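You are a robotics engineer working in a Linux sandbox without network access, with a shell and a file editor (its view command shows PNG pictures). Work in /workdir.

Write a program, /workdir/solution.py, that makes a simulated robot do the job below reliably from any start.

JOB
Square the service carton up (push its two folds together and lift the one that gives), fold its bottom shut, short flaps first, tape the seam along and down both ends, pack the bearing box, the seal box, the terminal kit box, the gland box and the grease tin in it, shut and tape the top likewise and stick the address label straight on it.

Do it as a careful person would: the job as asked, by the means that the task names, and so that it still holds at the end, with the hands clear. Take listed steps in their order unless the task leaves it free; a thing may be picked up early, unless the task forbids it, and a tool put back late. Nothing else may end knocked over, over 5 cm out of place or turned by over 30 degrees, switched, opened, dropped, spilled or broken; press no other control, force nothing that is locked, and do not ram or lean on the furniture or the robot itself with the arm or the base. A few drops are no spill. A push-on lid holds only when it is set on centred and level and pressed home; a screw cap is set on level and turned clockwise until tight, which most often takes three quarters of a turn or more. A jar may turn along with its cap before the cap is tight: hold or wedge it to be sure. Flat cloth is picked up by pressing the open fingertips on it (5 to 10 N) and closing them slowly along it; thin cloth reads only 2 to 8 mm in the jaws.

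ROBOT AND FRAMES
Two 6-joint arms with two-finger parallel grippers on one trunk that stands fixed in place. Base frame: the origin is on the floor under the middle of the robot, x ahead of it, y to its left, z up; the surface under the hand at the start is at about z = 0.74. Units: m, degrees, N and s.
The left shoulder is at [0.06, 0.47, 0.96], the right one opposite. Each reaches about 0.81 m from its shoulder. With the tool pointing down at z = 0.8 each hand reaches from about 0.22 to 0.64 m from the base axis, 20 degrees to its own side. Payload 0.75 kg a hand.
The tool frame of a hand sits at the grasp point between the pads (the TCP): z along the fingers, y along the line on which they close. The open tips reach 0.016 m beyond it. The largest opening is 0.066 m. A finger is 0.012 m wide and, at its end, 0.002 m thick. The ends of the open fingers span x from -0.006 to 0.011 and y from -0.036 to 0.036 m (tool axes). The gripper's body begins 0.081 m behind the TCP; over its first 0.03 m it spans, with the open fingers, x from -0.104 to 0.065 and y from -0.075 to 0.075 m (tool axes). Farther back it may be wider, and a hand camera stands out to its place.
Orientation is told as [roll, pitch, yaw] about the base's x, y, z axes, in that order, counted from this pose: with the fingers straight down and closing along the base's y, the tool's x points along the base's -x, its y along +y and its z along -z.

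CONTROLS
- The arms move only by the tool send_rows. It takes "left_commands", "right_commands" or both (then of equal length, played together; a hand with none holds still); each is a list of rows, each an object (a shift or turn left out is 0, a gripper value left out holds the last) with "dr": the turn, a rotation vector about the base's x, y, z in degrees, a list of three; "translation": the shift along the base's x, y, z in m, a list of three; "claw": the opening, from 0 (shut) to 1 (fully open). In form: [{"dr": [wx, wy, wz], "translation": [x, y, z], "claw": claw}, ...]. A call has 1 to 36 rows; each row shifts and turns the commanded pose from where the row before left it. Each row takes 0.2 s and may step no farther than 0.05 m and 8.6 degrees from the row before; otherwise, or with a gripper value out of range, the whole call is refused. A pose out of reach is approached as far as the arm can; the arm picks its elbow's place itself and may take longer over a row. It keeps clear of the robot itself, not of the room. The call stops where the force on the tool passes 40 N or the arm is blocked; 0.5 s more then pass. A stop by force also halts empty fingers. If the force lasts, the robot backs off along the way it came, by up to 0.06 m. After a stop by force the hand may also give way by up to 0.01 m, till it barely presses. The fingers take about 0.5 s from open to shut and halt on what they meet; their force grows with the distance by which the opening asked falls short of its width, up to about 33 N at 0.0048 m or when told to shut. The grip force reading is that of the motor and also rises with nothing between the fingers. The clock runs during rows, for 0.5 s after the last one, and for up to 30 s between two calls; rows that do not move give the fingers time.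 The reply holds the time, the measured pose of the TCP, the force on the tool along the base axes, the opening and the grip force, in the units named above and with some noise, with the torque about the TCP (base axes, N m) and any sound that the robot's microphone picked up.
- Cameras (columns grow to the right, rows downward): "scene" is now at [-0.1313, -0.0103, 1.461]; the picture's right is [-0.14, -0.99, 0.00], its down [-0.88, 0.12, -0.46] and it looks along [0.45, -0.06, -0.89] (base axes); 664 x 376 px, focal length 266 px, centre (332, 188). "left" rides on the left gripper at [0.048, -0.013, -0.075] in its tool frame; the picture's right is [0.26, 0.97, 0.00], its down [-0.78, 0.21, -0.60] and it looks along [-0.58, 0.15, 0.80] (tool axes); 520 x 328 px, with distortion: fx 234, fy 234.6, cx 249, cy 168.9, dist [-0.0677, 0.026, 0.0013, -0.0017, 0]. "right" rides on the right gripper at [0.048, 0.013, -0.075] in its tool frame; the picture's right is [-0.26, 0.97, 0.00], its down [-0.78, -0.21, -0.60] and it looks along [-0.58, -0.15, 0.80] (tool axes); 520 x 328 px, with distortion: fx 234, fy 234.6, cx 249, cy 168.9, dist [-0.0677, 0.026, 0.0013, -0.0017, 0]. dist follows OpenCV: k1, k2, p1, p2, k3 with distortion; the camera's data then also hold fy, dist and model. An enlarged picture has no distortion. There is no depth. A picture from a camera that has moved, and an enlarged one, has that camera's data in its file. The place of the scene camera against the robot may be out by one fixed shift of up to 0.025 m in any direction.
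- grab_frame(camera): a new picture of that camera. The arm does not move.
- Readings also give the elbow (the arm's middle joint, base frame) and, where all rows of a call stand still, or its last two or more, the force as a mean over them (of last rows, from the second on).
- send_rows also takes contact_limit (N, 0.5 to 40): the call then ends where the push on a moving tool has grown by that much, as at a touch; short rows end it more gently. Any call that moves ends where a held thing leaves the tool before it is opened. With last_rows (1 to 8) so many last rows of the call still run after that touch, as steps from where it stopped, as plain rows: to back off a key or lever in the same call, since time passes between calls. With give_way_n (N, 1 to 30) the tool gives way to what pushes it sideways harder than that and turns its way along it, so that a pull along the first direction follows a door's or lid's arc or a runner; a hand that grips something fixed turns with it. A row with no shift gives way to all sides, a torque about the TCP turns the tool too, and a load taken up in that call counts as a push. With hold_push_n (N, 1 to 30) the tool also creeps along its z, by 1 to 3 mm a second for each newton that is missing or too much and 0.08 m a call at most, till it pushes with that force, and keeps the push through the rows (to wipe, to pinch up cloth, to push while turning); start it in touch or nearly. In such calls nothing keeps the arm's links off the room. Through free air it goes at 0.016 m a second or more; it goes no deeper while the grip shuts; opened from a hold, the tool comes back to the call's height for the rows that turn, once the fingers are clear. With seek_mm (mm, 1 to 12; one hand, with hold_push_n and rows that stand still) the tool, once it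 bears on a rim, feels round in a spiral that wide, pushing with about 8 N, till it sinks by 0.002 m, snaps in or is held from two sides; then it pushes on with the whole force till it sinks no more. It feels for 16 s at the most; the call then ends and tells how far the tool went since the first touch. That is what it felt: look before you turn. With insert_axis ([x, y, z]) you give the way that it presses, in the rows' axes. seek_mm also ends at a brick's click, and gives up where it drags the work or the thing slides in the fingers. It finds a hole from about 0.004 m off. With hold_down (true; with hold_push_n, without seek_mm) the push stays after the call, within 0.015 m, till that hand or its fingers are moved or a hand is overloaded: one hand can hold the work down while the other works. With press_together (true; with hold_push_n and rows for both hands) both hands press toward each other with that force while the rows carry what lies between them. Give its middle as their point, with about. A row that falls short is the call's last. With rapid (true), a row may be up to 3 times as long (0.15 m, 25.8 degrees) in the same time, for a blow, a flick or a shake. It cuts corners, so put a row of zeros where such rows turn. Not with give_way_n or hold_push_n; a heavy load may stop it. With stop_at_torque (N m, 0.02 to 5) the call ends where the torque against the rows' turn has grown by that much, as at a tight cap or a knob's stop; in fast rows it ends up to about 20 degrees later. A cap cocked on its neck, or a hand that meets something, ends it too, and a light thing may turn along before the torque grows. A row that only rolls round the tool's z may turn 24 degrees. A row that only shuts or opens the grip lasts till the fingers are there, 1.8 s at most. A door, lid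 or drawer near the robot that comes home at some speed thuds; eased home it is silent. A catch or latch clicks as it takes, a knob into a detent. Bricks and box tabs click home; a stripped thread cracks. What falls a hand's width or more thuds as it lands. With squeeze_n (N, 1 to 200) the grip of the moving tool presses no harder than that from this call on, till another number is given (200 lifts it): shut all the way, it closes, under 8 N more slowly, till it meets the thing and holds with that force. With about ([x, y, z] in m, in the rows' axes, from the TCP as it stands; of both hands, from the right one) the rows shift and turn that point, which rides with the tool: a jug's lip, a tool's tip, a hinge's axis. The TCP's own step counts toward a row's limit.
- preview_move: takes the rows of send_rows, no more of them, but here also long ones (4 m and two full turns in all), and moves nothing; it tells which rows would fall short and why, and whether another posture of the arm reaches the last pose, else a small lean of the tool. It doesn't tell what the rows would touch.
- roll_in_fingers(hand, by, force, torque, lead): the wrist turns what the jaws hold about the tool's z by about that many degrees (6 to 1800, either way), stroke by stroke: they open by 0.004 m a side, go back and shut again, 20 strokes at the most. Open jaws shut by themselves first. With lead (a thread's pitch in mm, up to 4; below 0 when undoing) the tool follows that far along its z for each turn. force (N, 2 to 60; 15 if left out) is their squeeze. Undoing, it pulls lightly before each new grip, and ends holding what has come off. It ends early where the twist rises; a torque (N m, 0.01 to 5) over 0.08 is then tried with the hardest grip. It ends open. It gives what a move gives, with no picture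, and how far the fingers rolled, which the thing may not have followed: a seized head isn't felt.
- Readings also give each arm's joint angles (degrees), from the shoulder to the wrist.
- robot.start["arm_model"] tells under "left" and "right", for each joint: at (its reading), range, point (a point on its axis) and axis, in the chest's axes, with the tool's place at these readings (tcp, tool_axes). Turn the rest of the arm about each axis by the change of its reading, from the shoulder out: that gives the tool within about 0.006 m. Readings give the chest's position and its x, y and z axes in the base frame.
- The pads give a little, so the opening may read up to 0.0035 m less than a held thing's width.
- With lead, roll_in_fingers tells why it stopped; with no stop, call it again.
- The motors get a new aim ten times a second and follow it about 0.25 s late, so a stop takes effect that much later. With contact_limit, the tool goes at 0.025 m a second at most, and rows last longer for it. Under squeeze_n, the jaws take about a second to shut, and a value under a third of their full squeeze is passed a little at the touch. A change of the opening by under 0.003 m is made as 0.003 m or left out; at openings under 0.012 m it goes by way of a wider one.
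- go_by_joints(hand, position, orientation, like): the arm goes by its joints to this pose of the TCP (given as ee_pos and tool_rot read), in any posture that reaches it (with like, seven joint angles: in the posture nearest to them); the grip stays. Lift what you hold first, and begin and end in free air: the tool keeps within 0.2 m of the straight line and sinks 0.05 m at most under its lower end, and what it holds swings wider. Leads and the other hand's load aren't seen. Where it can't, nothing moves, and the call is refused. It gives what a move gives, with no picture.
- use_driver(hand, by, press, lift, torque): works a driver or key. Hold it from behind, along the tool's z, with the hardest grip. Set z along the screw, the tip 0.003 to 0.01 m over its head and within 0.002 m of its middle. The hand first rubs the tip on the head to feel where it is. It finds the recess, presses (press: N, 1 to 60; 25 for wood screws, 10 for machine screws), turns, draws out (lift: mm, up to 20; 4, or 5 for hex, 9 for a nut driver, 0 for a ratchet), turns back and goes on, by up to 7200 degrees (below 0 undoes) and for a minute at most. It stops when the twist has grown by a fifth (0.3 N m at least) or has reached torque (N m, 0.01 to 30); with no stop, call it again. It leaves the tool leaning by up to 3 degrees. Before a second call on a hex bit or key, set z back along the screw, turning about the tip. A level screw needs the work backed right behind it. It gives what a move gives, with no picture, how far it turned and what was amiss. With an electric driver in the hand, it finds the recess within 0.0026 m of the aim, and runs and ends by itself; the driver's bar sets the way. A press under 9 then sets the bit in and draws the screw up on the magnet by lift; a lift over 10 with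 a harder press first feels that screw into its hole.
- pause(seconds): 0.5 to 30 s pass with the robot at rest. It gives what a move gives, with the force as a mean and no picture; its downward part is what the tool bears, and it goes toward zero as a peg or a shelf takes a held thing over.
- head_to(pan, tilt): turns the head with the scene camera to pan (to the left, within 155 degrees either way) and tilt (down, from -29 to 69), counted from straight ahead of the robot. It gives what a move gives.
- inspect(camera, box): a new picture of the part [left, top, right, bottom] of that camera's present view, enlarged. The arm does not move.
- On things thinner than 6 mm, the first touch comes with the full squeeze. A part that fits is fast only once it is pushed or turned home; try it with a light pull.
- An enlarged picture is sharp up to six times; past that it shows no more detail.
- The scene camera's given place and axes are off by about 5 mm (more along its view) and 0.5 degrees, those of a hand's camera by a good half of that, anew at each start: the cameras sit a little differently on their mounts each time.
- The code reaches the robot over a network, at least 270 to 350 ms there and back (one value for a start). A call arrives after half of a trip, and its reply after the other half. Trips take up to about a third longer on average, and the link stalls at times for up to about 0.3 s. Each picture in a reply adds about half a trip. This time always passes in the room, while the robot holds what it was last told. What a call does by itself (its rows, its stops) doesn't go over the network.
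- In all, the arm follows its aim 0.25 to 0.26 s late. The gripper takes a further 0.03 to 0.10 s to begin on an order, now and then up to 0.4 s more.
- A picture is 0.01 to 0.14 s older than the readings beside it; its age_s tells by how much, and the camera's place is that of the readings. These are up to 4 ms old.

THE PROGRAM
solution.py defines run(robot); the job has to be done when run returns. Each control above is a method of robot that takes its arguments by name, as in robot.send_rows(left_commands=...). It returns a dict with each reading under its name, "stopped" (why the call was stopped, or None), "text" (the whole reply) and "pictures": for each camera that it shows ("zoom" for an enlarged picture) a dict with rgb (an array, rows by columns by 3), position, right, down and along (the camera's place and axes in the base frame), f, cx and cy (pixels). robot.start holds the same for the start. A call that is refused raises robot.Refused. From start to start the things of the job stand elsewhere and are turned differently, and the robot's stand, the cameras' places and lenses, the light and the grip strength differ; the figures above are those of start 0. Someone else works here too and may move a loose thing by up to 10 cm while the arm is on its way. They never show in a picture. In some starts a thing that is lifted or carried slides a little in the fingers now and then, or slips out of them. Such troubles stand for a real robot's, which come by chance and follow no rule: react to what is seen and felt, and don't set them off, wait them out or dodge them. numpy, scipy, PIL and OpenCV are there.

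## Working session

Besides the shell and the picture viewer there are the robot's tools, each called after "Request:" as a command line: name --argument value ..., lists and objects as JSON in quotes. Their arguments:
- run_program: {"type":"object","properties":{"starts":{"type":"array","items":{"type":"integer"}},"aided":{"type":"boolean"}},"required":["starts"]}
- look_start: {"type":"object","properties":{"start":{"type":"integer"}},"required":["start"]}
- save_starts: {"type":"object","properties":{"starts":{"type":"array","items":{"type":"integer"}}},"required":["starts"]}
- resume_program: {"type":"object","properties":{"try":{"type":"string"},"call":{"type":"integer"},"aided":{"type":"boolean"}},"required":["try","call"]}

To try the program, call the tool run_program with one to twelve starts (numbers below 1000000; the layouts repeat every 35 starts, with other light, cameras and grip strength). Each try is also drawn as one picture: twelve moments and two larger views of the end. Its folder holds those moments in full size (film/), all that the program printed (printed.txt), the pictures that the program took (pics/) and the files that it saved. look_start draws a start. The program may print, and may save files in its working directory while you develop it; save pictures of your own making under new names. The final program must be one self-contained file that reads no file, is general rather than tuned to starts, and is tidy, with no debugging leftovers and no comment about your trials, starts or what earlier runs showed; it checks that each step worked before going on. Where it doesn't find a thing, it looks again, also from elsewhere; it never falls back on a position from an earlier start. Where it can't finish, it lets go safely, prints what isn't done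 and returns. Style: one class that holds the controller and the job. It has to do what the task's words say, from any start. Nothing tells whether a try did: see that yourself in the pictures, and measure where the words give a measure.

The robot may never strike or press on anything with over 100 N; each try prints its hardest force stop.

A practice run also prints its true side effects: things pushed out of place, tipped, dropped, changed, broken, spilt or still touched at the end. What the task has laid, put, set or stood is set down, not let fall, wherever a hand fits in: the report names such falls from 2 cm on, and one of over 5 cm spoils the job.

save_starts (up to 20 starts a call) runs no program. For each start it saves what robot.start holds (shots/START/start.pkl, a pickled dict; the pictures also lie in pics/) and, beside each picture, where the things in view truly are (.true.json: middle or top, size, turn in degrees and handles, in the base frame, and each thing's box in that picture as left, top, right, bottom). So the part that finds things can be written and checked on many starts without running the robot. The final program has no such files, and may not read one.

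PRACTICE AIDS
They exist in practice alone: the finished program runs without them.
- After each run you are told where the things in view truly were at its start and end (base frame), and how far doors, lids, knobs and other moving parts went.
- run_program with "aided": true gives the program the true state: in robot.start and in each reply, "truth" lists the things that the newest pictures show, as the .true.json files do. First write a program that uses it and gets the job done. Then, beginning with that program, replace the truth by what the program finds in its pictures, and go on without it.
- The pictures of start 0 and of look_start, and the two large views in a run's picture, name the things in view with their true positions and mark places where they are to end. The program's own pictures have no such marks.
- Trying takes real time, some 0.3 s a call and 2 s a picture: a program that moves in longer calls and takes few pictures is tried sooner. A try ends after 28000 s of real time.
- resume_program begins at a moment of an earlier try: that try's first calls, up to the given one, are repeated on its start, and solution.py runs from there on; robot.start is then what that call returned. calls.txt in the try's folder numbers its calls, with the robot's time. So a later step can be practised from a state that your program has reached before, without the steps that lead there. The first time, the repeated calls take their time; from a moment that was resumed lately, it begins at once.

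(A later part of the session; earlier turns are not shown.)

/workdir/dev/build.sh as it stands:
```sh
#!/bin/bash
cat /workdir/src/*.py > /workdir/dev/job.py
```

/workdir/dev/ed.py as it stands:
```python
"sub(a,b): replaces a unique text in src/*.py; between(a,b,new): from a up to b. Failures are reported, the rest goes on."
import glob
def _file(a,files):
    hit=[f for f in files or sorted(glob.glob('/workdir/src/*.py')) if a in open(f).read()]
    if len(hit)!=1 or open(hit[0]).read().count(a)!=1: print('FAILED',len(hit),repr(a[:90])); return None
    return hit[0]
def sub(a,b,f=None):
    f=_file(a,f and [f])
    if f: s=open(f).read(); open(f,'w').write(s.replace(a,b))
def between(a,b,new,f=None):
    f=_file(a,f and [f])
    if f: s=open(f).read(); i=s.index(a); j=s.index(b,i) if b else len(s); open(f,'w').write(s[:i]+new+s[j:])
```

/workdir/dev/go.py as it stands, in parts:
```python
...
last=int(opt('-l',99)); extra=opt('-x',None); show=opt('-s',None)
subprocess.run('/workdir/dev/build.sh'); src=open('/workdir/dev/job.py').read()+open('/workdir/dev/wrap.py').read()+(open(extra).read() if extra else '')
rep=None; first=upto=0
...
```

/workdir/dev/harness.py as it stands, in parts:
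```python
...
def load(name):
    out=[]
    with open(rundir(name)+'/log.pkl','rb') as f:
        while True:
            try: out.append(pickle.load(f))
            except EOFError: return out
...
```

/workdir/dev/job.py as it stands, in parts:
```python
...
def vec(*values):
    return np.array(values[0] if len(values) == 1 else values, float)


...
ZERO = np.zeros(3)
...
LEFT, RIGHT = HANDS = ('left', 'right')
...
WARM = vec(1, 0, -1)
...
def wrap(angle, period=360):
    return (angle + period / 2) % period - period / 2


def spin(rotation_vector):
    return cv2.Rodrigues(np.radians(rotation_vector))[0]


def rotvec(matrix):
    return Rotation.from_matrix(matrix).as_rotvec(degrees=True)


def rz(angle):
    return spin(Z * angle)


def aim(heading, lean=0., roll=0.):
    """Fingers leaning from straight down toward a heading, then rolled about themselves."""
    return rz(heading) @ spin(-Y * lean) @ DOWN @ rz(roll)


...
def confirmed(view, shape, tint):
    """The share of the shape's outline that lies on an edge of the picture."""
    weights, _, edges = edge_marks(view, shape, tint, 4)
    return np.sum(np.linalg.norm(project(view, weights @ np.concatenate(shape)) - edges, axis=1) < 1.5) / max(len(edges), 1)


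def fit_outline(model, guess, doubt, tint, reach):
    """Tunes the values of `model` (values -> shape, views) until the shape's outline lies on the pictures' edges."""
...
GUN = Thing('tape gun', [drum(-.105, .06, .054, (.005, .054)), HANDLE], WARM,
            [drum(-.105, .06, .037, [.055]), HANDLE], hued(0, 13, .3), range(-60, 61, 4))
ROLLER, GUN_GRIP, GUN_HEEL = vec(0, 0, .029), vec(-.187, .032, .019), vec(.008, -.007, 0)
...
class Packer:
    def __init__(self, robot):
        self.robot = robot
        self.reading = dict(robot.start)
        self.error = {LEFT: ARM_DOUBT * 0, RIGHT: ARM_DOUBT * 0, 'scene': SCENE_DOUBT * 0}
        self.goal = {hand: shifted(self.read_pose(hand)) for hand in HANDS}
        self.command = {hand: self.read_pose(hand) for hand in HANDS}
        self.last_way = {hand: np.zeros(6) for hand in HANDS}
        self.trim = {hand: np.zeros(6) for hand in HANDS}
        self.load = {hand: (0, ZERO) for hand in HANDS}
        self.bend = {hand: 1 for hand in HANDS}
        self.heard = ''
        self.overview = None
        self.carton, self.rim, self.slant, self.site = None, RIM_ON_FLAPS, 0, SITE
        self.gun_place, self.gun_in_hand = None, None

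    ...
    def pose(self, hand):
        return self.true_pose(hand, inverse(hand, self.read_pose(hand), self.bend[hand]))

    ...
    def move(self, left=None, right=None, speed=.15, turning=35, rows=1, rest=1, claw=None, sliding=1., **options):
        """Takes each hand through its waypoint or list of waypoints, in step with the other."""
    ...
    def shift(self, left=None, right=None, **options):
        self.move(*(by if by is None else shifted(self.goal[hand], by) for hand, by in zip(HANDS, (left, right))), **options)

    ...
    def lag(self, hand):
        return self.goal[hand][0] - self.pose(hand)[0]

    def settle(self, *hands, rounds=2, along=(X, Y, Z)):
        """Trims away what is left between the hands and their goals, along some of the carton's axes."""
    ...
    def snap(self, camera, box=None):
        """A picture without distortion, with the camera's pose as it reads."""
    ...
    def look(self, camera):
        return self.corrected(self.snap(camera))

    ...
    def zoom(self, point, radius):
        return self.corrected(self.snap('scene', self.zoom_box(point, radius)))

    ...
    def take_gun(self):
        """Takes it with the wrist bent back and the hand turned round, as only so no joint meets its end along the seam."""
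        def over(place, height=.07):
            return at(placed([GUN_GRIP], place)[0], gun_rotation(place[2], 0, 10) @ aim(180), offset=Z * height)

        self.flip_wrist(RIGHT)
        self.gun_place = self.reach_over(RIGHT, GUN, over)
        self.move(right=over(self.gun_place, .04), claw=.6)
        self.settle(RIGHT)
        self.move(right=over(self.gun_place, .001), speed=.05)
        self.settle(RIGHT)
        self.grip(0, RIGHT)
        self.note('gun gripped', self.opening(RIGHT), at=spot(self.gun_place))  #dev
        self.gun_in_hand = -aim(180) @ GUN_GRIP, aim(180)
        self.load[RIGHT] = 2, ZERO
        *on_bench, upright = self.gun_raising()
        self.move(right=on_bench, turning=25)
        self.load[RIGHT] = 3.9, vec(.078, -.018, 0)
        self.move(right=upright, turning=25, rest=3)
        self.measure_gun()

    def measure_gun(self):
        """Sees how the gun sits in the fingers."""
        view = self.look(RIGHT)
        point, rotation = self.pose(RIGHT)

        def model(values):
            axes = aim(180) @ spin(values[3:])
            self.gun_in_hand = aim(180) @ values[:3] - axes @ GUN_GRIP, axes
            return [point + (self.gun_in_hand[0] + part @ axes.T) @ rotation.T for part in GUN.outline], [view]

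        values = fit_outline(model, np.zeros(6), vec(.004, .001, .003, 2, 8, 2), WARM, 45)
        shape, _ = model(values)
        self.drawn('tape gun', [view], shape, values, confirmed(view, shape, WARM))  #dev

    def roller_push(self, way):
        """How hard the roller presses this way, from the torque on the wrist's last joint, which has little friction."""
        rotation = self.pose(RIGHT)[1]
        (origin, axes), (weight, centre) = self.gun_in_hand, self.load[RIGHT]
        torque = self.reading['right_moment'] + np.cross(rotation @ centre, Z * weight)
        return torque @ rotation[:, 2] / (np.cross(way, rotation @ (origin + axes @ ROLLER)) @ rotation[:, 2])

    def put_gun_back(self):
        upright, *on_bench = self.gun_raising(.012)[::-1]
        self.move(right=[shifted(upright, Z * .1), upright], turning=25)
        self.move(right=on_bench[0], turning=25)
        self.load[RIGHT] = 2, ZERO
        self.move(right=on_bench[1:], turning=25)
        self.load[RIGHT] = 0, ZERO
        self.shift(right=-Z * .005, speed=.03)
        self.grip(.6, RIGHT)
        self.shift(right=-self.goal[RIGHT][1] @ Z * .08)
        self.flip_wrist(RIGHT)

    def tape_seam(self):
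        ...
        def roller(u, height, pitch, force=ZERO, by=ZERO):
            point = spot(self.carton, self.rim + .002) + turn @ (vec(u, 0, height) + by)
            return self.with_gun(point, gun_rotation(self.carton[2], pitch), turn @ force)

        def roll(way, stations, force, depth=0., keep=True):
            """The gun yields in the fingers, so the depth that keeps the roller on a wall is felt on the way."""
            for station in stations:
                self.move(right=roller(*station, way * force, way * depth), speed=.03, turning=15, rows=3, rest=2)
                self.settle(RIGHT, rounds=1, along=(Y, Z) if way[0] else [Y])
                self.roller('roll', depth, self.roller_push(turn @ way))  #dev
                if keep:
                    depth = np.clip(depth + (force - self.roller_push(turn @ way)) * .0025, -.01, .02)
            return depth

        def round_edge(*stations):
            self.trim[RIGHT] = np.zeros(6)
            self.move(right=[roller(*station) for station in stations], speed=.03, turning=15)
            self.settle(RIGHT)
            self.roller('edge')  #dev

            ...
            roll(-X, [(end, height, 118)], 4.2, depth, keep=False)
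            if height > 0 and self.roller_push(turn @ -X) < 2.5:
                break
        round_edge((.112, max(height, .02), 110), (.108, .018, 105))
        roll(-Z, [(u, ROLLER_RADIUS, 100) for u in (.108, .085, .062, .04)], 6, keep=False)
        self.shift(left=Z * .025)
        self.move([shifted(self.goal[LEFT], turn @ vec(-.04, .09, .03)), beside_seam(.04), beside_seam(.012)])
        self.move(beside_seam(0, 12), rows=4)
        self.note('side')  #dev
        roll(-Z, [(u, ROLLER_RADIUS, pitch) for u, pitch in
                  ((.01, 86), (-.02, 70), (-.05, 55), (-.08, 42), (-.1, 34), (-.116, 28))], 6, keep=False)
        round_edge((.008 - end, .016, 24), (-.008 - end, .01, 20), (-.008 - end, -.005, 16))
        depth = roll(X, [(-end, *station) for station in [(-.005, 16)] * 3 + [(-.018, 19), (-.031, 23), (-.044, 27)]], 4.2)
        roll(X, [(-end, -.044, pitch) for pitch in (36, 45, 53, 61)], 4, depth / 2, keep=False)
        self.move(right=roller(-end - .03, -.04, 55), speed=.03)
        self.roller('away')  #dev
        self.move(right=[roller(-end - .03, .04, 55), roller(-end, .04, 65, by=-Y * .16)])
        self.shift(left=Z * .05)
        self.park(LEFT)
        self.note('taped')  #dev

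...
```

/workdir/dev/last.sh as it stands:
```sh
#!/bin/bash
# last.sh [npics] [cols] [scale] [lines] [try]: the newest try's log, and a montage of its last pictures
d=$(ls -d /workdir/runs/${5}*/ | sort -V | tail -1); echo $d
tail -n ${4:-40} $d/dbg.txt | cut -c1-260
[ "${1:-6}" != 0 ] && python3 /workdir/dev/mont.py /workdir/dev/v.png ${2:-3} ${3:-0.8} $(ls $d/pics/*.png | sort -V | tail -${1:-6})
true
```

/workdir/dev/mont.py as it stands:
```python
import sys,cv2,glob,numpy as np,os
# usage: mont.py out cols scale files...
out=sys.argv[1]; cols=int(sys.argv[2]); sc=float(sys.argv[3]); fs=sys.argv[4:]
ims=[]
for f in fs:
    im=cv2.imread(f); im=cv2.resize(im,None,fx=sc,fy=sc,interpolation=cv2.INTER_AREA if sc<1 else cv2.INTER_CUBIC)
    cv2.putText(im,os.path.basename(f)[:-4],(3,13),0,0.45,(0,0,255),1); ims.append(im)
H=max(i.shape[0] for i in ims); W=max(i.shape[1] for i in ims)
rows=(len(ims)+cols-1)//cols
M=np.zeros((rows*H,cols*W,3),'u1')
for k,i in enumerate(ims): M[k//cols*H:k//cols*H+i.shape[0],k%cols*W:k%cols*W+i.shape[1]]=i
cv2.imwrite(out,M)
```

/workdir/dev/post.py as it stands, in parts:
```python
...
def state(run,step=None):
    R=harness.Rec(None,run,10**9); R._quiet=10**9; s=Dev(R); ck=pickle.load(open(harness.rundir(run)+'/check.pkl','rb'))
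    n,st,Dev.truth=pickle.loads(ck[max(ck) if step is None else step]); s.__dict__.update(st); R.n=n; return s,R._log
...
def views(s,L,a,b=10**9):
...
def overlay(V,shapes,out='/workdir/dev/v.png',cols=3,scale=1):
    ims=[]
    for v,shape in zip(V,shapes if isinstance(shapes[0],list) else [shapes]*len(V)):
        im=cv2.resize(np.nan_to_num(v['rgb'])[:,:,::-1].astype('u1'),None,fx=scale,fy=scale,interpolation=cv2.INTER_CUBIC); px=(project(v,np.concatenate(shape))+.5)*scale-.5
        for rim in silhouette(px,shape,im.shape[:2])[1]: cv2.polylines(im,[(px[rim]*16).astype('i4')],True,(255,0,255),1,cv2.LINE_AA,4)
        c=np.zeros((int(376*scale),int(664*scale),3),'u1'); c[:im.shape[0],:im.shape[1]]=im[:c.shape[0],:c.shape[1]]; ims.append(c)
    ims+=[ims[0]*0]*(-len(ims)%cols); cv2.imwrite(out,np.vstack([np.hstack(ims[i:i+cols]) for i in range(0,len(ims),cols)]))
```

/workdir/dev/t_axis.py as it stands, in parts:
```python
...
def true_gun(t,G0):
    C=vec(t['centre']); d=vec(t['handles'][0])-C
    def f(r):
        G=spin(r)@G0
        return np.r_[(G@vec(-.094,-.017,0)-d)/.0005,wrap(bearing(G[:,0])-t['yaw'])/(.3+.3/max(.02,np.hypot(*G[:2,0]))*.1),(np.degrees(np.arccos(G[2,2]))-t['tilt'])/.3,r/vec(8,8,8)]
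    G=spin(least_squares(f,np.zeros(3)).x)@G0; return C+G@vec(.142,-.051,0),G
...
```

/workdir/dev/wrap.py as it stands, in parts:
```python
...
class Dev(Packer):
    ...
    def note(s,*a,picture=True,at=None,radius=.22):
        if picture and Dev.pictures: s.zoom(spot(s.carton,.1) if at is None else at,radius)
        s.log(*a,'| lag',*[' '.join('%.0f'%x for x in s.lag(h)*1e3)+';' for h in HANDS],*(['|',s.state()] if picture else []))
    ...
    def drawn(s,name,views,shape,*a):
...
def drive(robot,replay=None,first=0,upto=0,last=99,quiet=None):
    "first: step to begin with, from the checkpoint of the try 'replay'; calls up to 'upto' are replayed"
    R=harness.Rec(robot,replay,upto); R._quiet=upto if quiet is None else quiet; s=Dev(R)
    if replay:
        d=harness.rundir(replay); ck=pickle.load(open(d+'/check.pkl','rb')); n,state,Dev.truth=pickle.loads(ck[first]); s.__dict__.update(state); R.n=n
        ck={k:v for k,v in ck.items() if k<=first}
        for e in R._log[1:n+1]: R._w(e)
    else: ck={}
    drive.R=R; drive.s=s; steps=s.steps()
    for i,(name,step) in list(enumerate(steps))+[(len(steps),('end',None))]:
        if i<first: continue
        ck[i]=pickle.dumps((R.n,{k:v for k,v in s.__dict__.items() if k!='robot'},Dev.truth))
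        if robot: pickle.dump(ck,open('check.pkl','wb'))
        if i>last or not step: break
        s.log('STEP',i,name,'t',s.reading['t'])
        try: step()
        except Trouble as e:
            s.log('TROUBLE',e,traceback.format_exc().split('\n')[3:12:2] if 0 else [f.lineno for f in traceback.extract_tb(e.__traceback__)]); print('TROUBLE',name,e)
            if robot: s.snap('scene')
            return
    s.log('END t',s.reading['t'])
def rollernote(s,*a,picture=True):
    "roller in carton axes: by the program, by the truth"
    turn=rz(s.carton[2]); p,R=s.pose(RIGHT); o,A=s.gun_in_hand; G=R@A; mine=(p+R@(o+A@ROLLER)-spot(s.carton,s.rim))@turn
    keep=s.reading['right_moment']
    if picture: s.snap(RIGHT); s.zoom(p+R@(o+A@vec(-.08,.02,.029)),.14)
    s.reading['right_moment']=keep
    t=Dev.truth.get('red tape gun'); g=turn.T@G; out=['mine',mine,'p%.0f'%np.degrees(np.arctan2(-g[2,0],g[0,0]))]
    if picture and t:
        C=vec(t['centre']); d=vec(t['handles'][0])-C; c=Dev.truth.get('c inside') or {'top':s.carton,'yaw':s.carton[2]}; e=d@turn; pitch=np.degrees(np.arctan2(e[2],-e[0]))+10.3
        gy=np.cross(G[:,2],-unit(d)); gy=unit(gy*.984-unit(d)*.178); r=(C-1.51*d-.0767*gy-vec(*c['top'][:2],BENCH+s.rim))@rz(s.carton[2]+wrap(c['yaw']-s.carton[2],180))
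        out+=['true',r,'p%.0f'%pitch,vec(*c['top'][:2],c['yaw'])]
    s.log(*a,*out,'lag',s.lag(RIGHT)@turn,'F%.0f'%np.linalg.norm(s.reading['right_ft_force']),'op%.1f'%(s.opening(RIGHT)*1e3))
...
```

```bash
cd /workdir && cat dev/harness.py; ls runs/078_start21 runs/078_start21/film; ls runs/078_start21/pics | wc -l
```

```text
"""Development only: records every call, and replays the first calls of an earlier try."""
import pickle, os, sys, numpy as np, cv2, json
class Mismatch(BaseException): pass
def pack(r):
    if not isinstance(r,dict): return r
    r=dict(r); P={}
    for c,p in r.get('pictures',{}).items():
        p=dict(p); p['rgb']=cv2.imencode('.png',np.ascontiguousarray(p['rgb']),[cv2.IMWRITE_PNG_COMPRESSION,1])[1].tobytes(); P[c]=p
    r['pictures']=P; return r
def unpack(r):
    if not isinstance(r,dict): return r
    r=dict(r); P={}
    for c,p in r.get('pictures',{}).items():
        p=dict(p); p['rgb']=cv2.imdecode(np.frombuffer(p['rgb'],'u1'),1); P[c]=p
    r['pictures']=P; return r
def rundir(name):
    name=str(name)
    if os.path.isdir(name): return name
    import glob
    g=glob.glob('/workdir/runs/%s*'%(name.zfill(3)+'_' if name.isdigit() else name)); return sorted(g)[0]
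def load(name):
    out=[]
    with open(rundir(name)+'/log.pkl','rb') as f:
        while True:
            try: out.append(pickle.load(f))
            except EOFError: return out
def same(a,b):
    if isinstance(a,dict): return isinstance(b,dict) and a.keys()==b.keys() and all(same(a[k],b[k]) for k in a)
    if isinstance(a,(list,tuple,np.ndarray)): return isinstance(b,(list,tuple,np.ndarray)) and len(a)==len(b) and all(same(x,y) for x,y in zip(a,b))
    if isinstance(a,(float,np.floating)): return abs(a-b)<2e-5
    return a==b
class OffRefused(Exception): pass
class Rec:
    def __init__(s,robot,replay=None,upto=0,strict=True):
        s._r=robot; s.n=0; s._log=load(replay) if replay else None; s._upto=upto if replay else 0; s._strict=strict
        s.Refused=robot.Refused if robot else OffRefused
        s._f=open('log.pkl','wb') if robot else None
        first=s._log[0] if replay else ('start',{},pack(robot.start))
        s.start=unpack(first[2]); s._w(first)
    def _w(s,e):
        if s._f: pickle.dump(e,s._f); s._f.flush()
    def __getattr__(s,name):
        def call(**kw):
            s.n+=1
            if s.n<=s._upto:
                if s.n>=len(s._log): raise Mismatch(s.n-1,'end of log')
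                e=s._log[s.n]
                if e[0]!=name or (s._strict and not same(e[1],kw)): raise Mismatch(s.n-1,name,e[0])
                s._w(e)
                if isinstance(e[2],str): raise s.Refused(e[2])
                return unpack(e[2])
            try: r=getattr(s._r,name)(**kw)
            except s._r.Refused as x:
                s._w((name,kw,str(x))); raise
            s._w((name,kw,pack(r))); return r
        return call
runs/078_start21:
calls.txt
check.pkl
dbg.txt
film
film.png
fit_0229_tape.png
fit_0231_tape.png
fit_0239_tape.png
log.pkl
pics
printed.txt
solution.py

runs/078_start21/film:
00_437s.png
01_445s.png
02_469s.png
03_469s.png
04_494s.png
05_521s.png
06_548s.png
07_579s.png
08_611s.png
09_611s.png
10_645s.png
11_667s.png
144
```

```bash
cd /workdir && ls runs/078_start21/pics/*.png | sort -V | awk '{print NR": "$0}' | sed 's/.*pics\///' | tr '\n' ' '; python3 dev/mont.py dev/v.png 3 0.8 $(ls runs/078_start21/pics/*.png | sort -V | sed -n '8,9p;20,21p;34,35p;44,47p;48,49p')
```

```text
266_right.png 269_scene.png 270_zoom.png 272_right.png 277_zoom.png 281_right.png 286_right.png 287_zoom.png 290_right.png 291_zoom.png 294_right.png 295_zoom.png 297_right.png 298_zoom.png 302_right.png 303_zoom.png 306_right.png 307_zoom.png 310_right.png 311_zoom.png 314_right.png 315_zoom.png 318_right.png 319_zoom.png 323_right.png 324_zoom.png 328_right.png 329_zoom.png 331_right.png 332_zoom.png 334_right.png 335_zoom.png 337_right.png 338_zoom.png 342_zoom.png 344_right.png 346_zoom.png 348_right.png 349_zoom.png 352_right.png 353_zoom.png 355_right.png 356_zoom.png 358_right.png 359_zoom.png 362_right.png 363_zoom.png 368_right.png 369_zoom.png 372_right.png 373_zoom.png 376_right.png 377_zoom.png 380_right.png 381_zoom.png 384_right.png 385_zoom.png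 388_right.png 389_zoom.png 392_right.png 393_zoom.png 397_right.png 398_zoom.png 401_right.png 402_zoom.png 405_right.png 406_zoom.png 409_right.png 410_zoom.png 412_right.png 413_zoom.png 417_zoom.png 
```

View /workdir/dev/v.png

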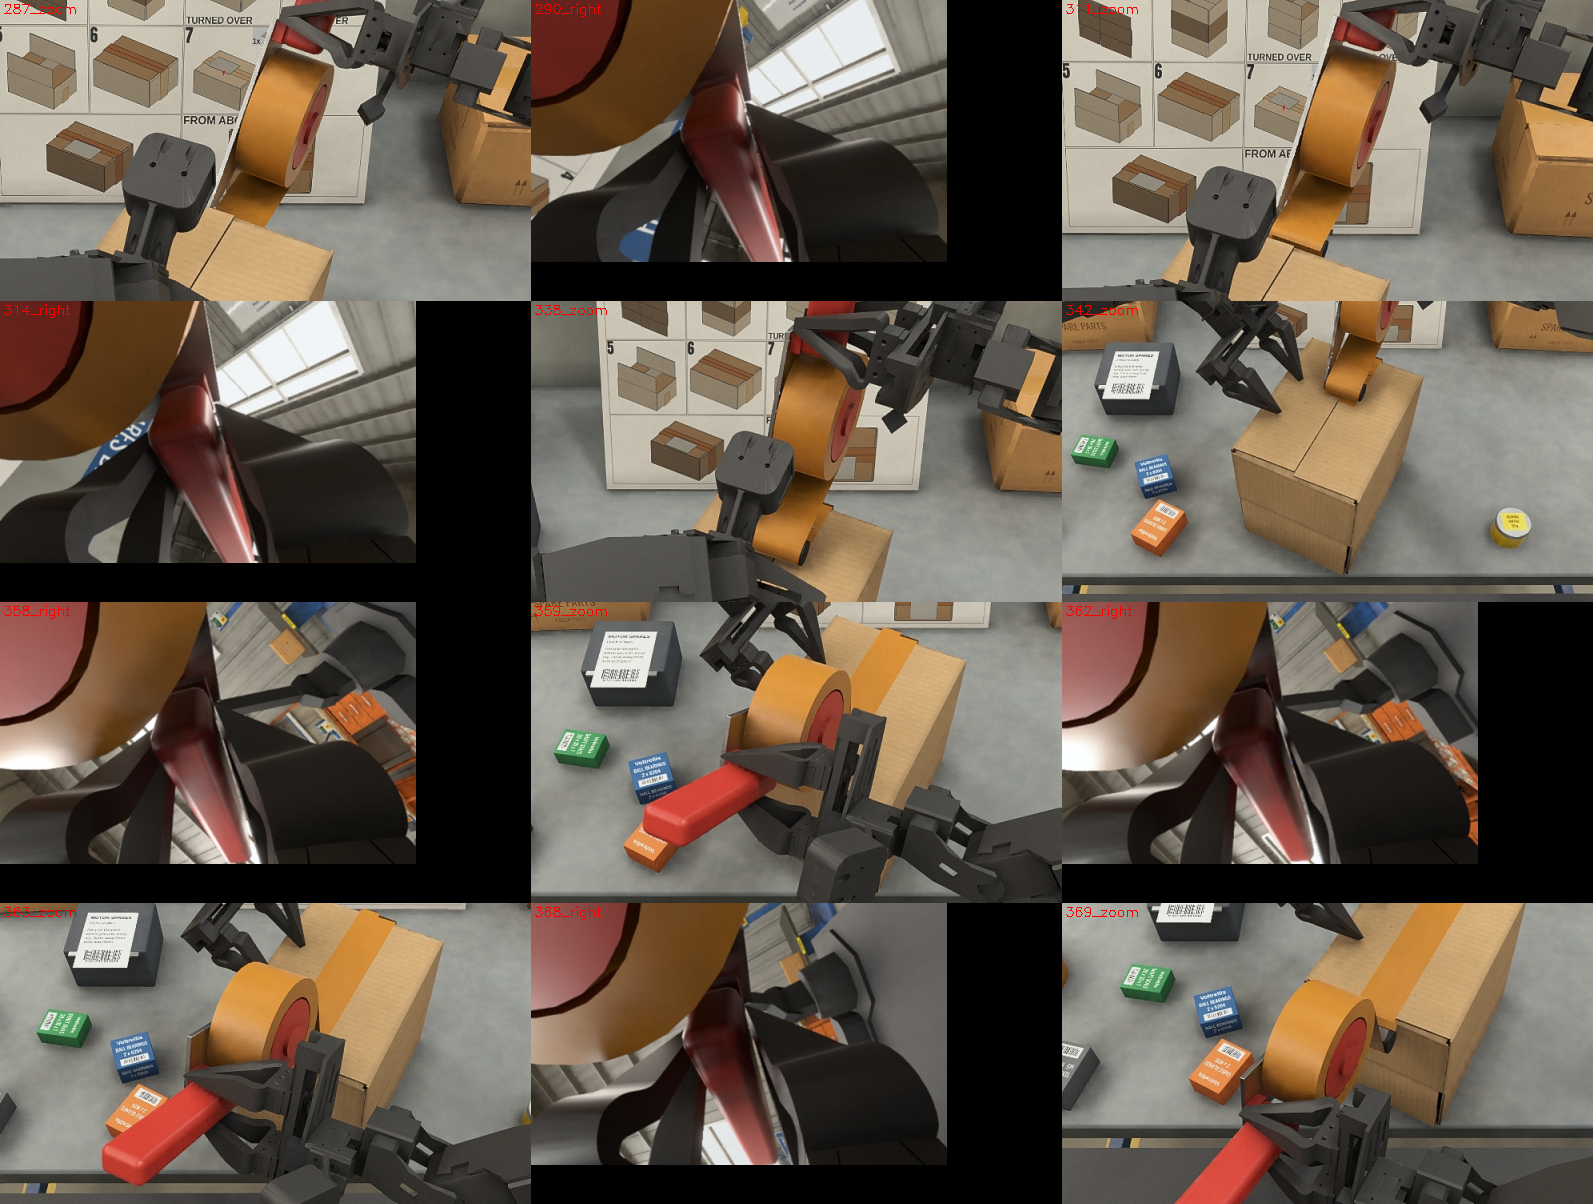

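```bash
cd /workdir && cat > dev/t_gun3.py <<'EOF'
import sys; sys.path.insert(0,'/workdir/dev')
from post import *
from t_axis import true_gun
s,L=state('078',8)
V=views(s,L,240,372)
ns=[n for n in V if V[n]['camera']=='right' and n+1 in V and 'red tape gun' in V[n+1]['truth']]
turn=rz(-25.5)
def fit(W,start,doubt,reach,outline=GUN.outline):
    point,rotation=W[0]['hands'][RIGHT]
    def model(values):
        axes=aim(180)@spin(values[3:]); o=aim(180)@values[:3]-axes@GUN_GRIP; model.G=(point+rotation@o,rotation@axes)
        return [point+(o+part@axes.T)@rotation.T for part in outline],W
    v=fit_outline(model,start,doubt,WARM,reach); sh,_=model(v); return v,sh,model.G
VV=[];SS=[]
for n in ns[::2]:
    t=V[n+1]['truth']['red tape gun']; p,R=V[n]['hands'][RIGHT]; P,G=true_gun(t,R@aim(180))
    line=f'{n} true inhand {rotvec(aim(180).T@R.T@G).round(1)}'
    for name,W,reach in(('hand',[V[n]],45),('scene',[V[n+1]],20),('both',[V[n],V[n+1]],30)):
        v,sh,(o,g)=fit(W,np.zeros(6),vec(.004,.001,.003,2,8,3),reach)
        line+=f' | {name} {((o+g@ROLLER-P)@turn*1e3).round()} {v[3:].round(1)}'
    print(line)
    if n in ns[2::8]: VV+=W; SS+=[sh,sh]
overlay(VV[:8],SS[:8],cols=2,scale=1)
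EOF
python3 dev/t_gun3.py
```

```text
244 true inhand [0.4 1.3 0.2] | hand [ 1.  0. -1.] [0.9 0.4 0.4] | scene [-2. -3. -0.] [-0.5  0.9 -0.7] | both [-2. -6. -2.] [-0. -1. -0.]
252 true inhand [-0.9  0.6  2.2] | hand [ 1.  5. -1.] [1.4 1.2 2.7] | scene [-6. -2.  4.] [-1.3  0.4 -0.3] | both [-2. -3. -1.] [-1.  -0.6  2.1]
259 true inhand [-1.   0.7  2.2] | hand [ 1.  3. -2.] [-0.1  0.8  2.6] | scene [-7. -3.  5.] [-1.5  0.3 -0.7] | both [-2. -4. -2.] [-1.1 -0.6  2. ]
267 true inhand [0.2 0.2 3.2] | hand [-0.  1. -0.] [-0.7  0.1  3. ] | scene [-7. -4.  3.] [-1.8 -0.   0.5] | both [-4. -5. -0.] [-1.6 -1.1  2.4]
275 true inhand [-1.6  0.1  2. ] | hand [-1. -0. -1.] [ 0.1 -0.8  2.1] | scene [-1. -2. -3.] [-1.6 -0.   1.9] | both [-2. -5. -1.] [-1.6 -1.2  1.7]
284 true inhand [ 0.5 -0.9 -0.1] | hand [-1.  2. -0.] [-0.3 -0.  -0.2] | scene [-3. -3. -2.] [-0.6 -0.7 -0.9] | both [-3. -5. -1.] [-0.9 -1.8 -0.6]
290 true inhand [-0.8 -1.3 -0. ] | hand [-2.  3.  0.] [ 0.1 -0.5 -0.3] | scene [-7. -1.  1.] [-0.5 -0.8 -2.3] | both [-3. -4. -1.] [-0.8 -2.2 -0.8]
300 true inhand [ 1.4 -1.6  0. ] | hand [-3.  1. -0.] [-0.  -0.8 -0.5] | scene [-6. -7. -3.] [-0.7 -3.4 -2.1] | both [-4. -6. -1.] [-0.9 -2.5 -0.9]
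307 true inhand [ 0.9 -2.7  1.3] | hand [-5. -8. -3.] [ 0.1 -5.1 -0.7] | scene [-17. -12.  -4.] [ 1.  -5.8 -3.6] | both [ -6. -14.  -5.] [-1.2 -6.2 -1.1]
313 true inhand [ 0.4 -3.4  2.6] | hand [ -4. -10.  -4.] [ 0.1 -5.7  1. ] | scene [-14.   5. -15.] [ 1.2 -0.1 -3.2] | both [-4.  2. -1.] [ 0.7 -2.2  1.7]
322 true inhand [ 0.9 -3.5  0.7] | hand [-3.  3. -2.] [ 0.7 -2.   0.3] | scene [-15.  -4.  -7.] [ 1.  -1.8 -2.5] | both [-2. -3. -5.] [ 1.3 -2.8 -0.3]
330 true inhand [ 0.5 -3.9 -0.6] | hand [-2. -0. -1.] [ 0.5 -3.1 -0.5] | scene [-13.  -5.  -6.] [ 1.2 -2.6 -2.8] | both [-0. -2. -3.] [ 1.2 -2.6 -0.7]
338 true inhand [ 1.  -6.   1.1] | hand [-3. -1. -4.] [ 0.8 -5.4  0.2] | scene [-14.  -6. -10.] [ 1.4 -5.1 -2.3] | both [-1. -6. -6.] [ 1.5 -6.2 -0. ]
346 true inhand [-0.9 -8.5  5.2] | hand [-3.  2. -2.] [-0.4 -7.2  4.5] | scene [-15.   8. -18.] [ 1.4 -3.9 -0.8] | both [-1. -5. -6.] [-1.2 -8.3  4.1]
354 true inhand [  0.5 -12.2  -4.5] | hand [ 1. 26. -8.] [ 1.4 -4.2 -5.6] | scene [ 8. 31. -0.] [ 0.3 -0.9 -2.1] | both [17. 31. -1.] [ 0.4 -1.7 -0.4]
362 true inhand [ -0.2 -12.4  -4.7] | hand [-2. -0. -2.] [ -0.7 -11.7  -5.1] | scene [28. 37.  5.] [-0.3 -0.5  4. ] | both [16. 13.  7.] [-1.5 -8.1  0.9]
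```

View /workdir/dev/v.png

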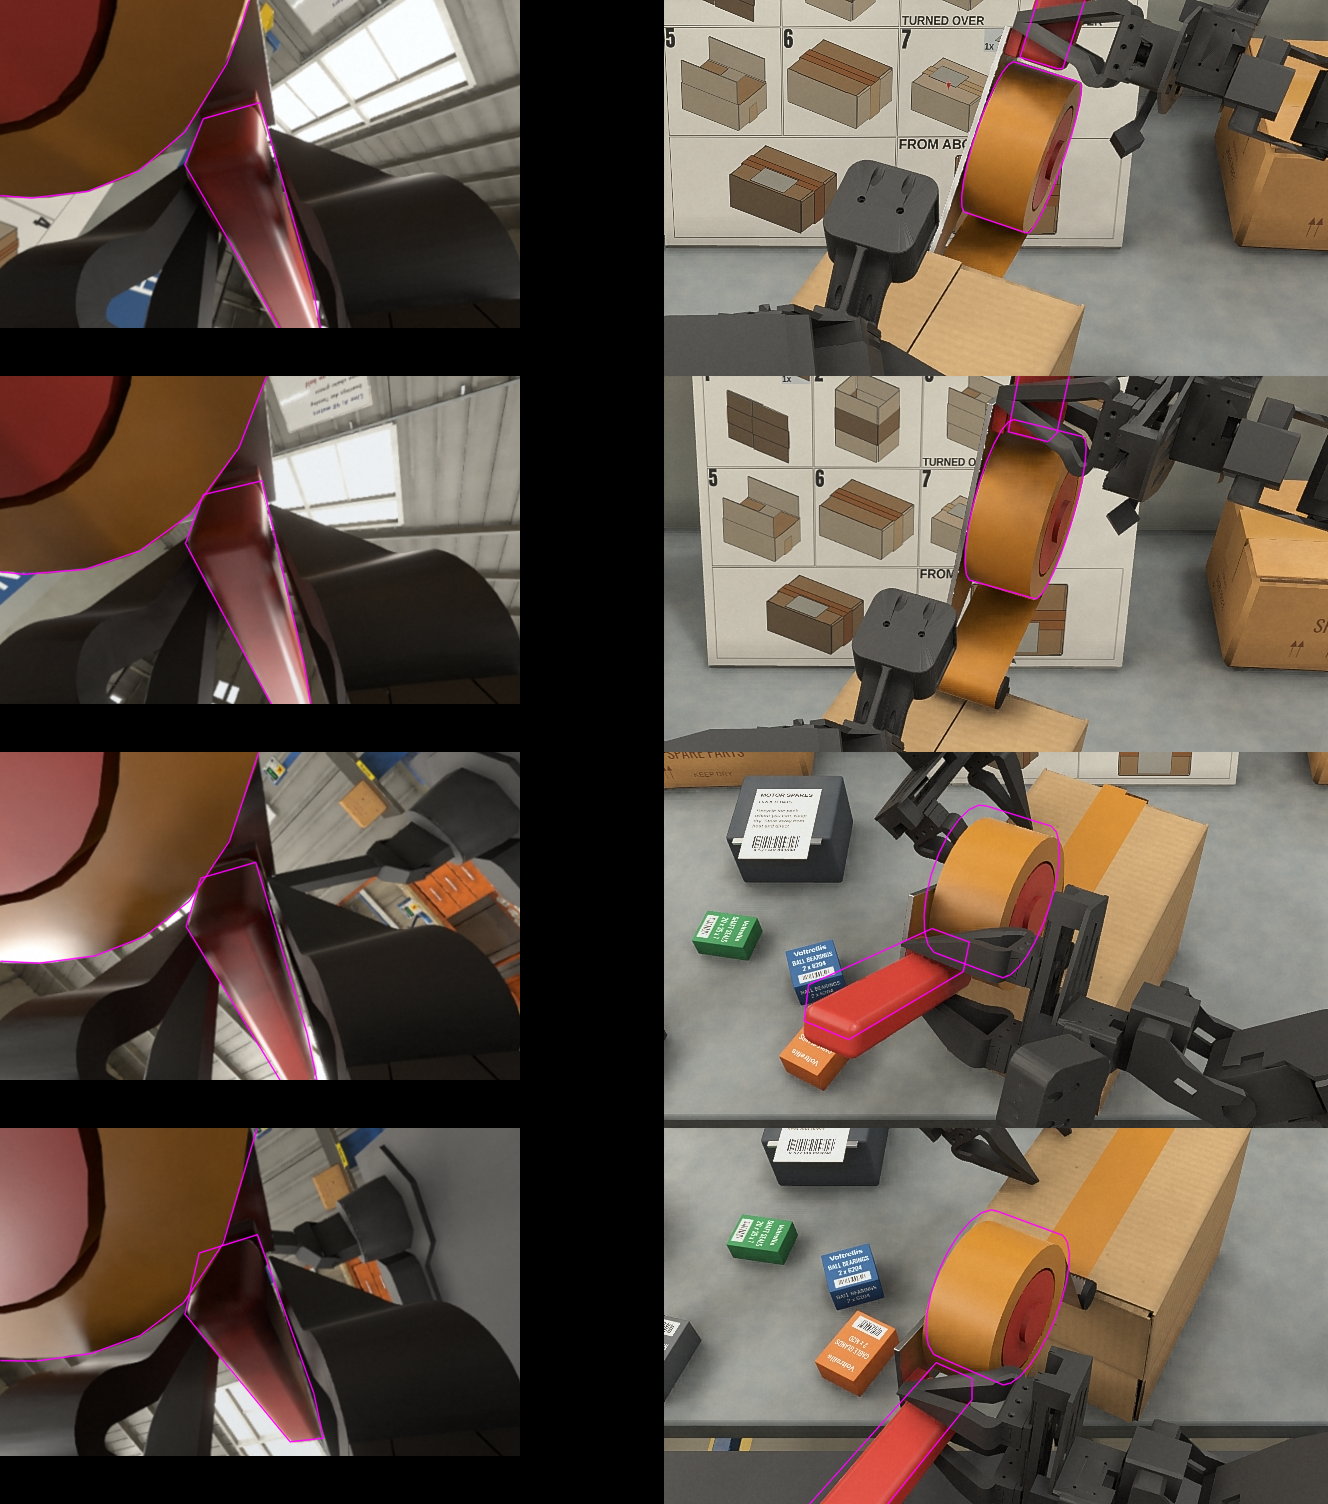

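```bash
cd /workdir && PYTHONPATH=dev python3 - <<'EOF'
from ed import *
between('    def measure_gun(self):','    def roller_push(self, way):','''    def measure_gun(self, doubt=(.001, .0005, .001, .5, 3, 2)):
        """Sees how the gun sits in the fingers."""
        view, (point, rotation), (origin, axes) = self.look(RIGHT), self.pose(RIGHT), self.gun_in_hand

        def model(values):
            turned = axes @ spin(values[3:])
            self.gun_in_hand = origin + axes @ (GUN_GRIP + values[:3]) - turned @ GUN_GRIP, turned
            return [point + (self.gun_in_hand[0] + part @ turned.T) @ rotation.T for part in GUN.outline], [view]

        values = fit_outline(model, np.zeros(6), vec(doubt), WARM, 45)
        shape, _ = model(values)
        self.working_point[RIGHT] = self.gun_in_hand[0] + self.gun_in_hand[1] @ ROLLER
        self.drawn('tape gun', [view], shape, values, confirmed(view, shape, WARM))  #dev

''')
sub('''        self.move(right=upright, turning=25, rest=3)
        self.measure_gun()''','''        self.move(right=upright, turning=25, rest=3)
        self.measure_gun((.004, .001, .003, 2, 8, 2))''')
sub('''        self.bend = {hand: 1 for hand in HANDS}
''','''        self.working_point = {hand: ZERO for hand in HANDS}
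        self.bend = {hand: 1 for hand in HANDS}
''')
sub('''        return self.goal[hand][0] - self.pose(hand)[0]
''','''        goal, pose = self.goal[hand], self.pose(hand)
        return goal[0] - pose[0] + (goal[1] - pose[1]) @ self.working_point[hand]
''')
sub('''        rotation = self.pose(RIGHT)[1]
        (origin, axes), (weight, centre) = self.gun_in_hand, self.load[RIGHT]
        torque = self.reading['right_moment'] + np.cross(rotation @ centre, Z * weight)
        return torque @ rotation[:, 2] / (np.cross(way, rotation @ (origin + axes @ ROLLER)) @ rotation[:, 2])''',
'''        rotation, (weight, centre) = self.pose(RIGHT)[1], self.load[RIGHT]
        torque = self.reading['right_moment'] + np.cross(rotation @ centre, Z * weight)
        return torque @ rotation[:, 2] / (np.cross(way, rotation @ self.working_point[RIGHT]) @ rotation[:, 2])''')
sub('''        self.load[RIGHT] = 0, ZERO
        self.shift(right=-Z * .005, speed=.03)''','''        self.load[RIGHT], self.working_point[RIGHT] = (0, ZERO), ZERO
        self.shift(right=-Z * .005, speed=.03)''')
sub('''            self.move(right=[roller(*station) for station in stations], speed=.03, turning=15)
            self.settle(RIGHT)
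''','''            self.move(right=[roller(*station) for station in stations], speed=.03, turning=15, rest=2)
            self.measure_gun()
            self.move(right=roller(*stations[-1]))
            self.settle(RIGHT)
''')
sub('''        round_edge((.008 - end, .016, 24), (-.008 - end, .01, 20), (-.008 - end, -.005, 16))
        depth = roll(X, [(-end, *station) for station in [(-.005, 16)] * 3 + [(-.018, 19), (-.031, 23), (-.044, 27)]], 4.2)''',
'''        round_edge((.008 - end, .016, 24), (-.007 - end, .008, 20), (-.007 - end, -.016, 18))
        depth = roll(X, [(-end, *station) for station in [(-.016, 18)] * 3 + [(-.026, 21), (-.036, 24), (-.046, 27)]], 4.2)''')
sub('''        self.note('side')  #dev
''','''        self.note('side')  #dev
        self.measure_gun()
''')
sub("np.clip(depth + (force - self.roller_push(turn @ way)) * .0025, -.01, .02)","np.clip(depth + np.clip(force - self.roller_push(turn @ way), -2, 2) * .0025, -.01, .015)")
EOF
python3 - <<'EOF'
import re
s=open('/workdir/dev/wrap.py').read()
s=s.replace("s.__dict__.update(state); R.n=n","s.__dict__.update(state); R.n=n")
s=s.replace("if picture: s.snap(RIGHT); s.zoom(","if picture: s.zoom(")
open('/workdir/dev/wrap.py','w').write(s)
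EOF
python3 dev/go.py 072 7 225
```

```text
resume 072_start21 225
```

Request:
resume_program --try "071_start21" --call 225 --aided true

```text
start 21: the program ran to its end; ended at 649 s after 123 calls; force stops 0; side effects: none; picture: runs/079_start21/film.png
truly, at the start (base frame, m): service carton middle [0.44, 0.035, 0.742], turned -90.0 degrees; bearing box middle [0.418, 0.226, 0.757], turned -71.0 degrees; service carton inside top [0.395, 0.035, 0.828], turned -90.0 degrees; seal box middle [0.474, 0.336, 0.752], turned 170.0 degrees; terminal kit box middle [0.316, 0.41, 0.758], turned 76.0 degrees; gland box middle [0.322, 0.205, 0.756], turned 61.0 degrees; grease tin middle [0.32, -0.32, 0.758], turned -90.0 degrees; address label middle [0.59, 0.28, 0.815], turned -90.0 degrees; service carton front bottom flap middle [0.346, 0.035, 0.742], turned to 0.0 degrees (shut 90.0, open 0.0); service carton left bottom flap middle [0.35, 0.07, 0.749], turned to 0.0 degrees (shut 90.0, open 0.0); service carton back bottom flap middle [0.346, -0.135, 0.752], turned to 0.0 degrees (shut 90.0, open 0.0); service carton left wall middle [0.44, 0.07, 0.749], turned to 2.0 degrees (shut 90.0, open 0.0); service carton back wall middle [0.44, -0.135, 0.752], turned to 178.0 degrees (shut 90.0, open 0.0); label feeder middle [0.616, 0.28, 0.777], turned -90.0 degrees; service carton left top flap middle [0.53, 0.07, 0.749], turned to 0.0 degrees (shut 90.0, open 0.0); service carton front top flap middle [0.534, 0.035, 0.742], turned to 0.0 degrees (shut 90.0, open 0.0)
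truly, at the end (base frame, m): service carton middle [0.359, -0.122, 0.876], turned -26.0 degrees; bearing box middle [0.418, 0.226, 0.757], turned -71.0 degrees; service carton inside top [0.396, -0.044, 0.921], turned -26.0 degrees; seal box middle [0.474, 0.336, 0.752], turned 170.0 degrees; terminal kit box middle [0.316, 0.41, 0.758], turned 76.0 degrees; gland box middle [0.322, 0.206, 0.756], turned 61.0 degrees; grease tin middle [0.32, -0.32, 0.758], turned -90.0 degrees; address label middle [0.59, 0.28, 0.815], turned -90.0 degrees; service carton left bottom flap middle [0.327, -0.012, 0.921], turned to 92.4 degrees (shut 90.0, open 0.0); red tape gun middle [0.462, -0.387, 0.769], turned 10.0 degrees; service carton back bottom flap middle [0.421, -0.007, 0.927], turned to 90.3 degrees (shut 90.0, open 0.0); service carton left wall middle [0.289, 0.008, 0.876], turned to 87.8 degrees (shut 90.0, open 0.0); service carton back wall middle [0.439, 0.032, 0.876], turned to 92.2 degrees (shut 90.0, open 0.0); parcel tape roll middle [0.45, -0.615, 0.764], turned -90.0 degrees; service carton front bottom flap middle [0.377, -0.083, 0.927], turned to 90.0 degrees (shut 90.0, open 0.0); service carton left top flap middle [0.289, 0.008, 0.787], turned to 0.0 degrees (shut 90.0, open 0.0)
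truly, parts that move: service carton front bottom flap turns from 90 (shut) to 0 (open) degrees: 0 at the start, 0 to 90.3 on the way, 90 at the end; service carton left bottom flap turns from 90 (shut) to 0 (open) degrees: 0 at the start, 0 to 92.5 on the way, 92.4 at the end; service carton back bottom flap turns from 90 (shut) to 0 (open) degrees: 0 at the start, 0 to 90.3 on the way, 90.3 at the end; service carton left wall turns from 90 (shut) to 0 (open) degrees: 2 at the start, 2 to 87.8 on the way, 87.8 at the end; service carton back wall turns from 90 (shut) to 0 (open) degrees: 178 at the start, 92.2 to 178 on the way, 92.2 at the end; service carton left top flap turns from 90 (shut) to 0 (open) degrees: 0 at the start, 0 to 0 on the way, 0 at the end; service carton front top flap turns from 90 (shut) to 0 (open) degrees: 0 at the start, -0.1 to 1.3 on the way, 0.2 at the end; service carton right bottom flap turns from 90 (shut) to 0 (open) degrees: 92.5 at the start, 92.4 to 92.5 on the way, 92.4 at the end
```

```bash
cd /workdir && dev/last.sh 9 3 0.8 60 | cut -c1-170
```

```text
/workdir/runs/079_start21/
[229] tape gun [610m -413m 9.6] 670m 949m | [464m -386m 769m 10 0]
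[231] tape gun [613m -411m 10.2] 923m | [464m -386m 769m 10 0]
[235] gun gripped 27m | lag 3 0 1; -0 0 -0; | [395m -46m 921m -26 90] bb=90 bt=2 fb=90 lb=92 rb=92 rw=88
[238] tape gun [1m -1m -0m 187m 2.5 224m] 505m | [442m -384m 968m -14 93]
[238] STEP 8 tape the bottom t 467.6
[241] tape gun [0m -0m -1m 268m -534m 191m] 571m | [626m -154m 975m 154 91]
[245] edge mine [142m 0m -49m] p120 true [141m 1m -47m] p120 [395m -46m -26] lag [-0m -0m -1m] F11 op21.8
[248] roll 0 4.5 mine [137m -1m -49m] p120 true [139m -0m -53m] p119 [395m -47m -26] lag [-1m 1m -1m] F12 op22.1
[251] roll -1m 4.1 mine [136m -0m -49m] p120 true [139m 0m -51m] p119 [395m -47m -26] lag [0m 0m -1m] F4 op22.1
[254] roll -0m 4.8 mine [135m -1m -51m] p121 true [140m -1m -56m] p118 [395m -47m -26] lag [1m 1m 1m] F7 op22.1
[257] roll -2m 4.5 mine [136m -0m -40m] p120 true [141m 1m -43m] p118 [395m -47m -26] lag [2m 0m 2m] F13 op22.1
[259] heard rip
[260] roll -3m 4.6 mine [135m 1m -22m] p121 true [139m 2m -24m] p119 [395m -47m -26] lag [3m -1m -1m] F23 op22.1
[263] roll -3m 2.9 mine [135m 1m -6m] p121 true [141m 1m -12m] p118 [395m -47m -26] lag [4m -1m -4m] F20 op22.1
[264] heard rip
[266] roll -0m 2.2 mine [131m -3m 9m] p121 true [133m -1m 6m] p120 [395m -47m -26] lag [5m 3m -9m] F12 op22.1
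[269] roll -0m -184m mine [105m 1m 15m] p123 true [106m 4m 12m] p122 [395m -47m -26] lag [31m -1m -7m] F20 op21.9
[271] tape gun [-0m 0m 1m 9m 881m 991m] 641m | [569m -129m 1075m 153 91]
[275] edge mine [108m -1m 20m] p105 true [103m -1m 21m] p106 [395m -47m -26] lag [0m 1m 0m] F2 op21.8
[278] roll 0 6 mine [111m -1m 11m] p100 true [104m -3m 14m] p102 [395m -47m -26] lag [-3m 1m 3m] F10 op21.8
[279] heard rip
[281] roll 0 5.7 mine [87m -1m 11m] p100 true [81m -3m 13m] p102 [395m -47m -26] lag [-2m 1m 3m] F6 op21.8
[282] heard rip
[283] roll 0 3.9 mine [64m -1m 11m] p100 true [57m -2m 14m] p102 [395m -47m -26] lag [-2m 1m 3m] F11 op21.8
[284] heard rip
[285] roll 0 4.5 mine [43m -1m 11m] p100 true [36m -4m 14m] p101 [395m -47m -26] lag [-3m 1m 3m] F11 op21.8
[289] side | lag -1 2 -6; -1 1 3; | [395m -46m 921m -26 90] bb=90 bt=2 fb=90 ft=1 lb=92 rb=92 rw=88
[290] tape gun [0m 0m -0m -51m -95m -1.5] 619m | [496m -95m 1069m 162 89]
[291] heard rip
[292] roll 0 -6.3 mine [14m 1m 13m] p86 true [13m -5m 13m] p85 [396m -46m -26] lag [-4m -1m 1m] F11 op21.8
[293] heard rip
[294] roll 0 12.8 mine [-17m -0m 13m] p70 true [-18m -6m 14m] p69 [396m -46m -26] lag [-3m 0m 1m] F9 op21.8
[295] heard rip, rip
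[297] roll 0 9.3 mine [-45m -0m 11m] p54 true [-43m -7m 14m] p53 [396m -45m -26] lag [-5m 0m 3m] F8 op21.8
[298] heard rip
[299] roll 0 8.1 mine [-76m -0m 9m] p41 true [-73m -7m 13m] p39 [396m -45m -26] lag [-4m 0m 5m] F8 op21.9
[300] heard rip
[301] roll 0 5.4 mine [-101m -1m 8m] p34 true [-96m -7m 13m] p32 [396m -45m -26] lag [1m 1m 6m] F6 op21.9
[302] heard rip
[303] roll 0 5.7 mine [-117m -0m 7m] p28 true [-115m -8m 12m] p26 [396m -45m -26] lag [1m 0m 7m] F6 op21.9
[305] tape gun [0m -1m -0m -70m -683m 417m] 676m | [158m 66m 1014m -27 91]
[309] edge mine [-142m -1m -13m] p18 true [-142m -7m -12m] p18 [396m -45m -26] lag [-1m 1m -1m] F2 op21.8
[310] heard rip
[312] roll 0 3.6 mine [-131m 0m -12m] p17 true [-133m -8m -13m] p18 [396m -45m -26] lag [-5m -0m -2m] F5 op21.8
[315] roll 2m 2.8 mine [-130m -0m -12m] p16 true [-135m -10m -15m] p18 [396m -45m -26] lag [-4m 0m -2m] F5 op21.8
[318] roll 5m 3.5 mine [-130m -0m -15m] p16 true [-133m -13m -18m] p18 [396m -45m -26] lag [-1m 0m 1m] F4 op21.8
[319] heard rip
[320] roll 7m 4.1 mine [-129m -0m -25m] p19 true [-132m -13m -27m] p21 [396m -45m -26] lag [0m 0m 1m] F19 op21.8
[322] roll 7m 3.8 mine [-129m 0m -35m] p22 true [-131m -13m -38m] p24 [396m -45m -26] lag [0m -0m 1m] F18 op21.8
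[323] heard rip
[325] roll 8m 3.9 mine [-129m -0m -44m] p25 true [-132m -13m -46m] p26 [396m -45m -26] lag [0m 0m -0m] F17 op21.8
[328] roll 4m 3.8 mine [-127m -1m -42m] p34 true [-133m -13m -45m] p36 [396m -45m -26] lag [-5m 1m 0m] F12 op22.1
[330] roll 4m 3.5 mine [-126m -1m -42m] p43 true [-131m -13m -45m] p45 [396m -45m -26] lag [-6m 1m -0m] F16 op22.1
[331] heard snap
[332] roll 4m 3.1 mine [-126m 0m -42m] p51 true [-135m -11m -45m] p53 [396m -45m -26] lag [-6m -0m -0m] F16 op22.1
[334] roll 4m 2.4 mine [-127m 1m -42m] p59 true [-137m -11m -43m] p62 [396m -45m -26] lag [-4m -1m -0m] F14 op22.2
[336] away mine [-165m -2m -42m] p55 true [-177m -15m -44m] p58 [396m -45m -26] lag [-1m 2m 4m] F9 op22.2
[340] taped | lag -1 1 -0; -2 -1 2; | [396m -44m 921m -26 90] bb=90 bt=2 fb=90 lb=92 rb=92 rw=88
[340] STEP 9 put the tape gun back t 621.9
[348] END t 649.2
```

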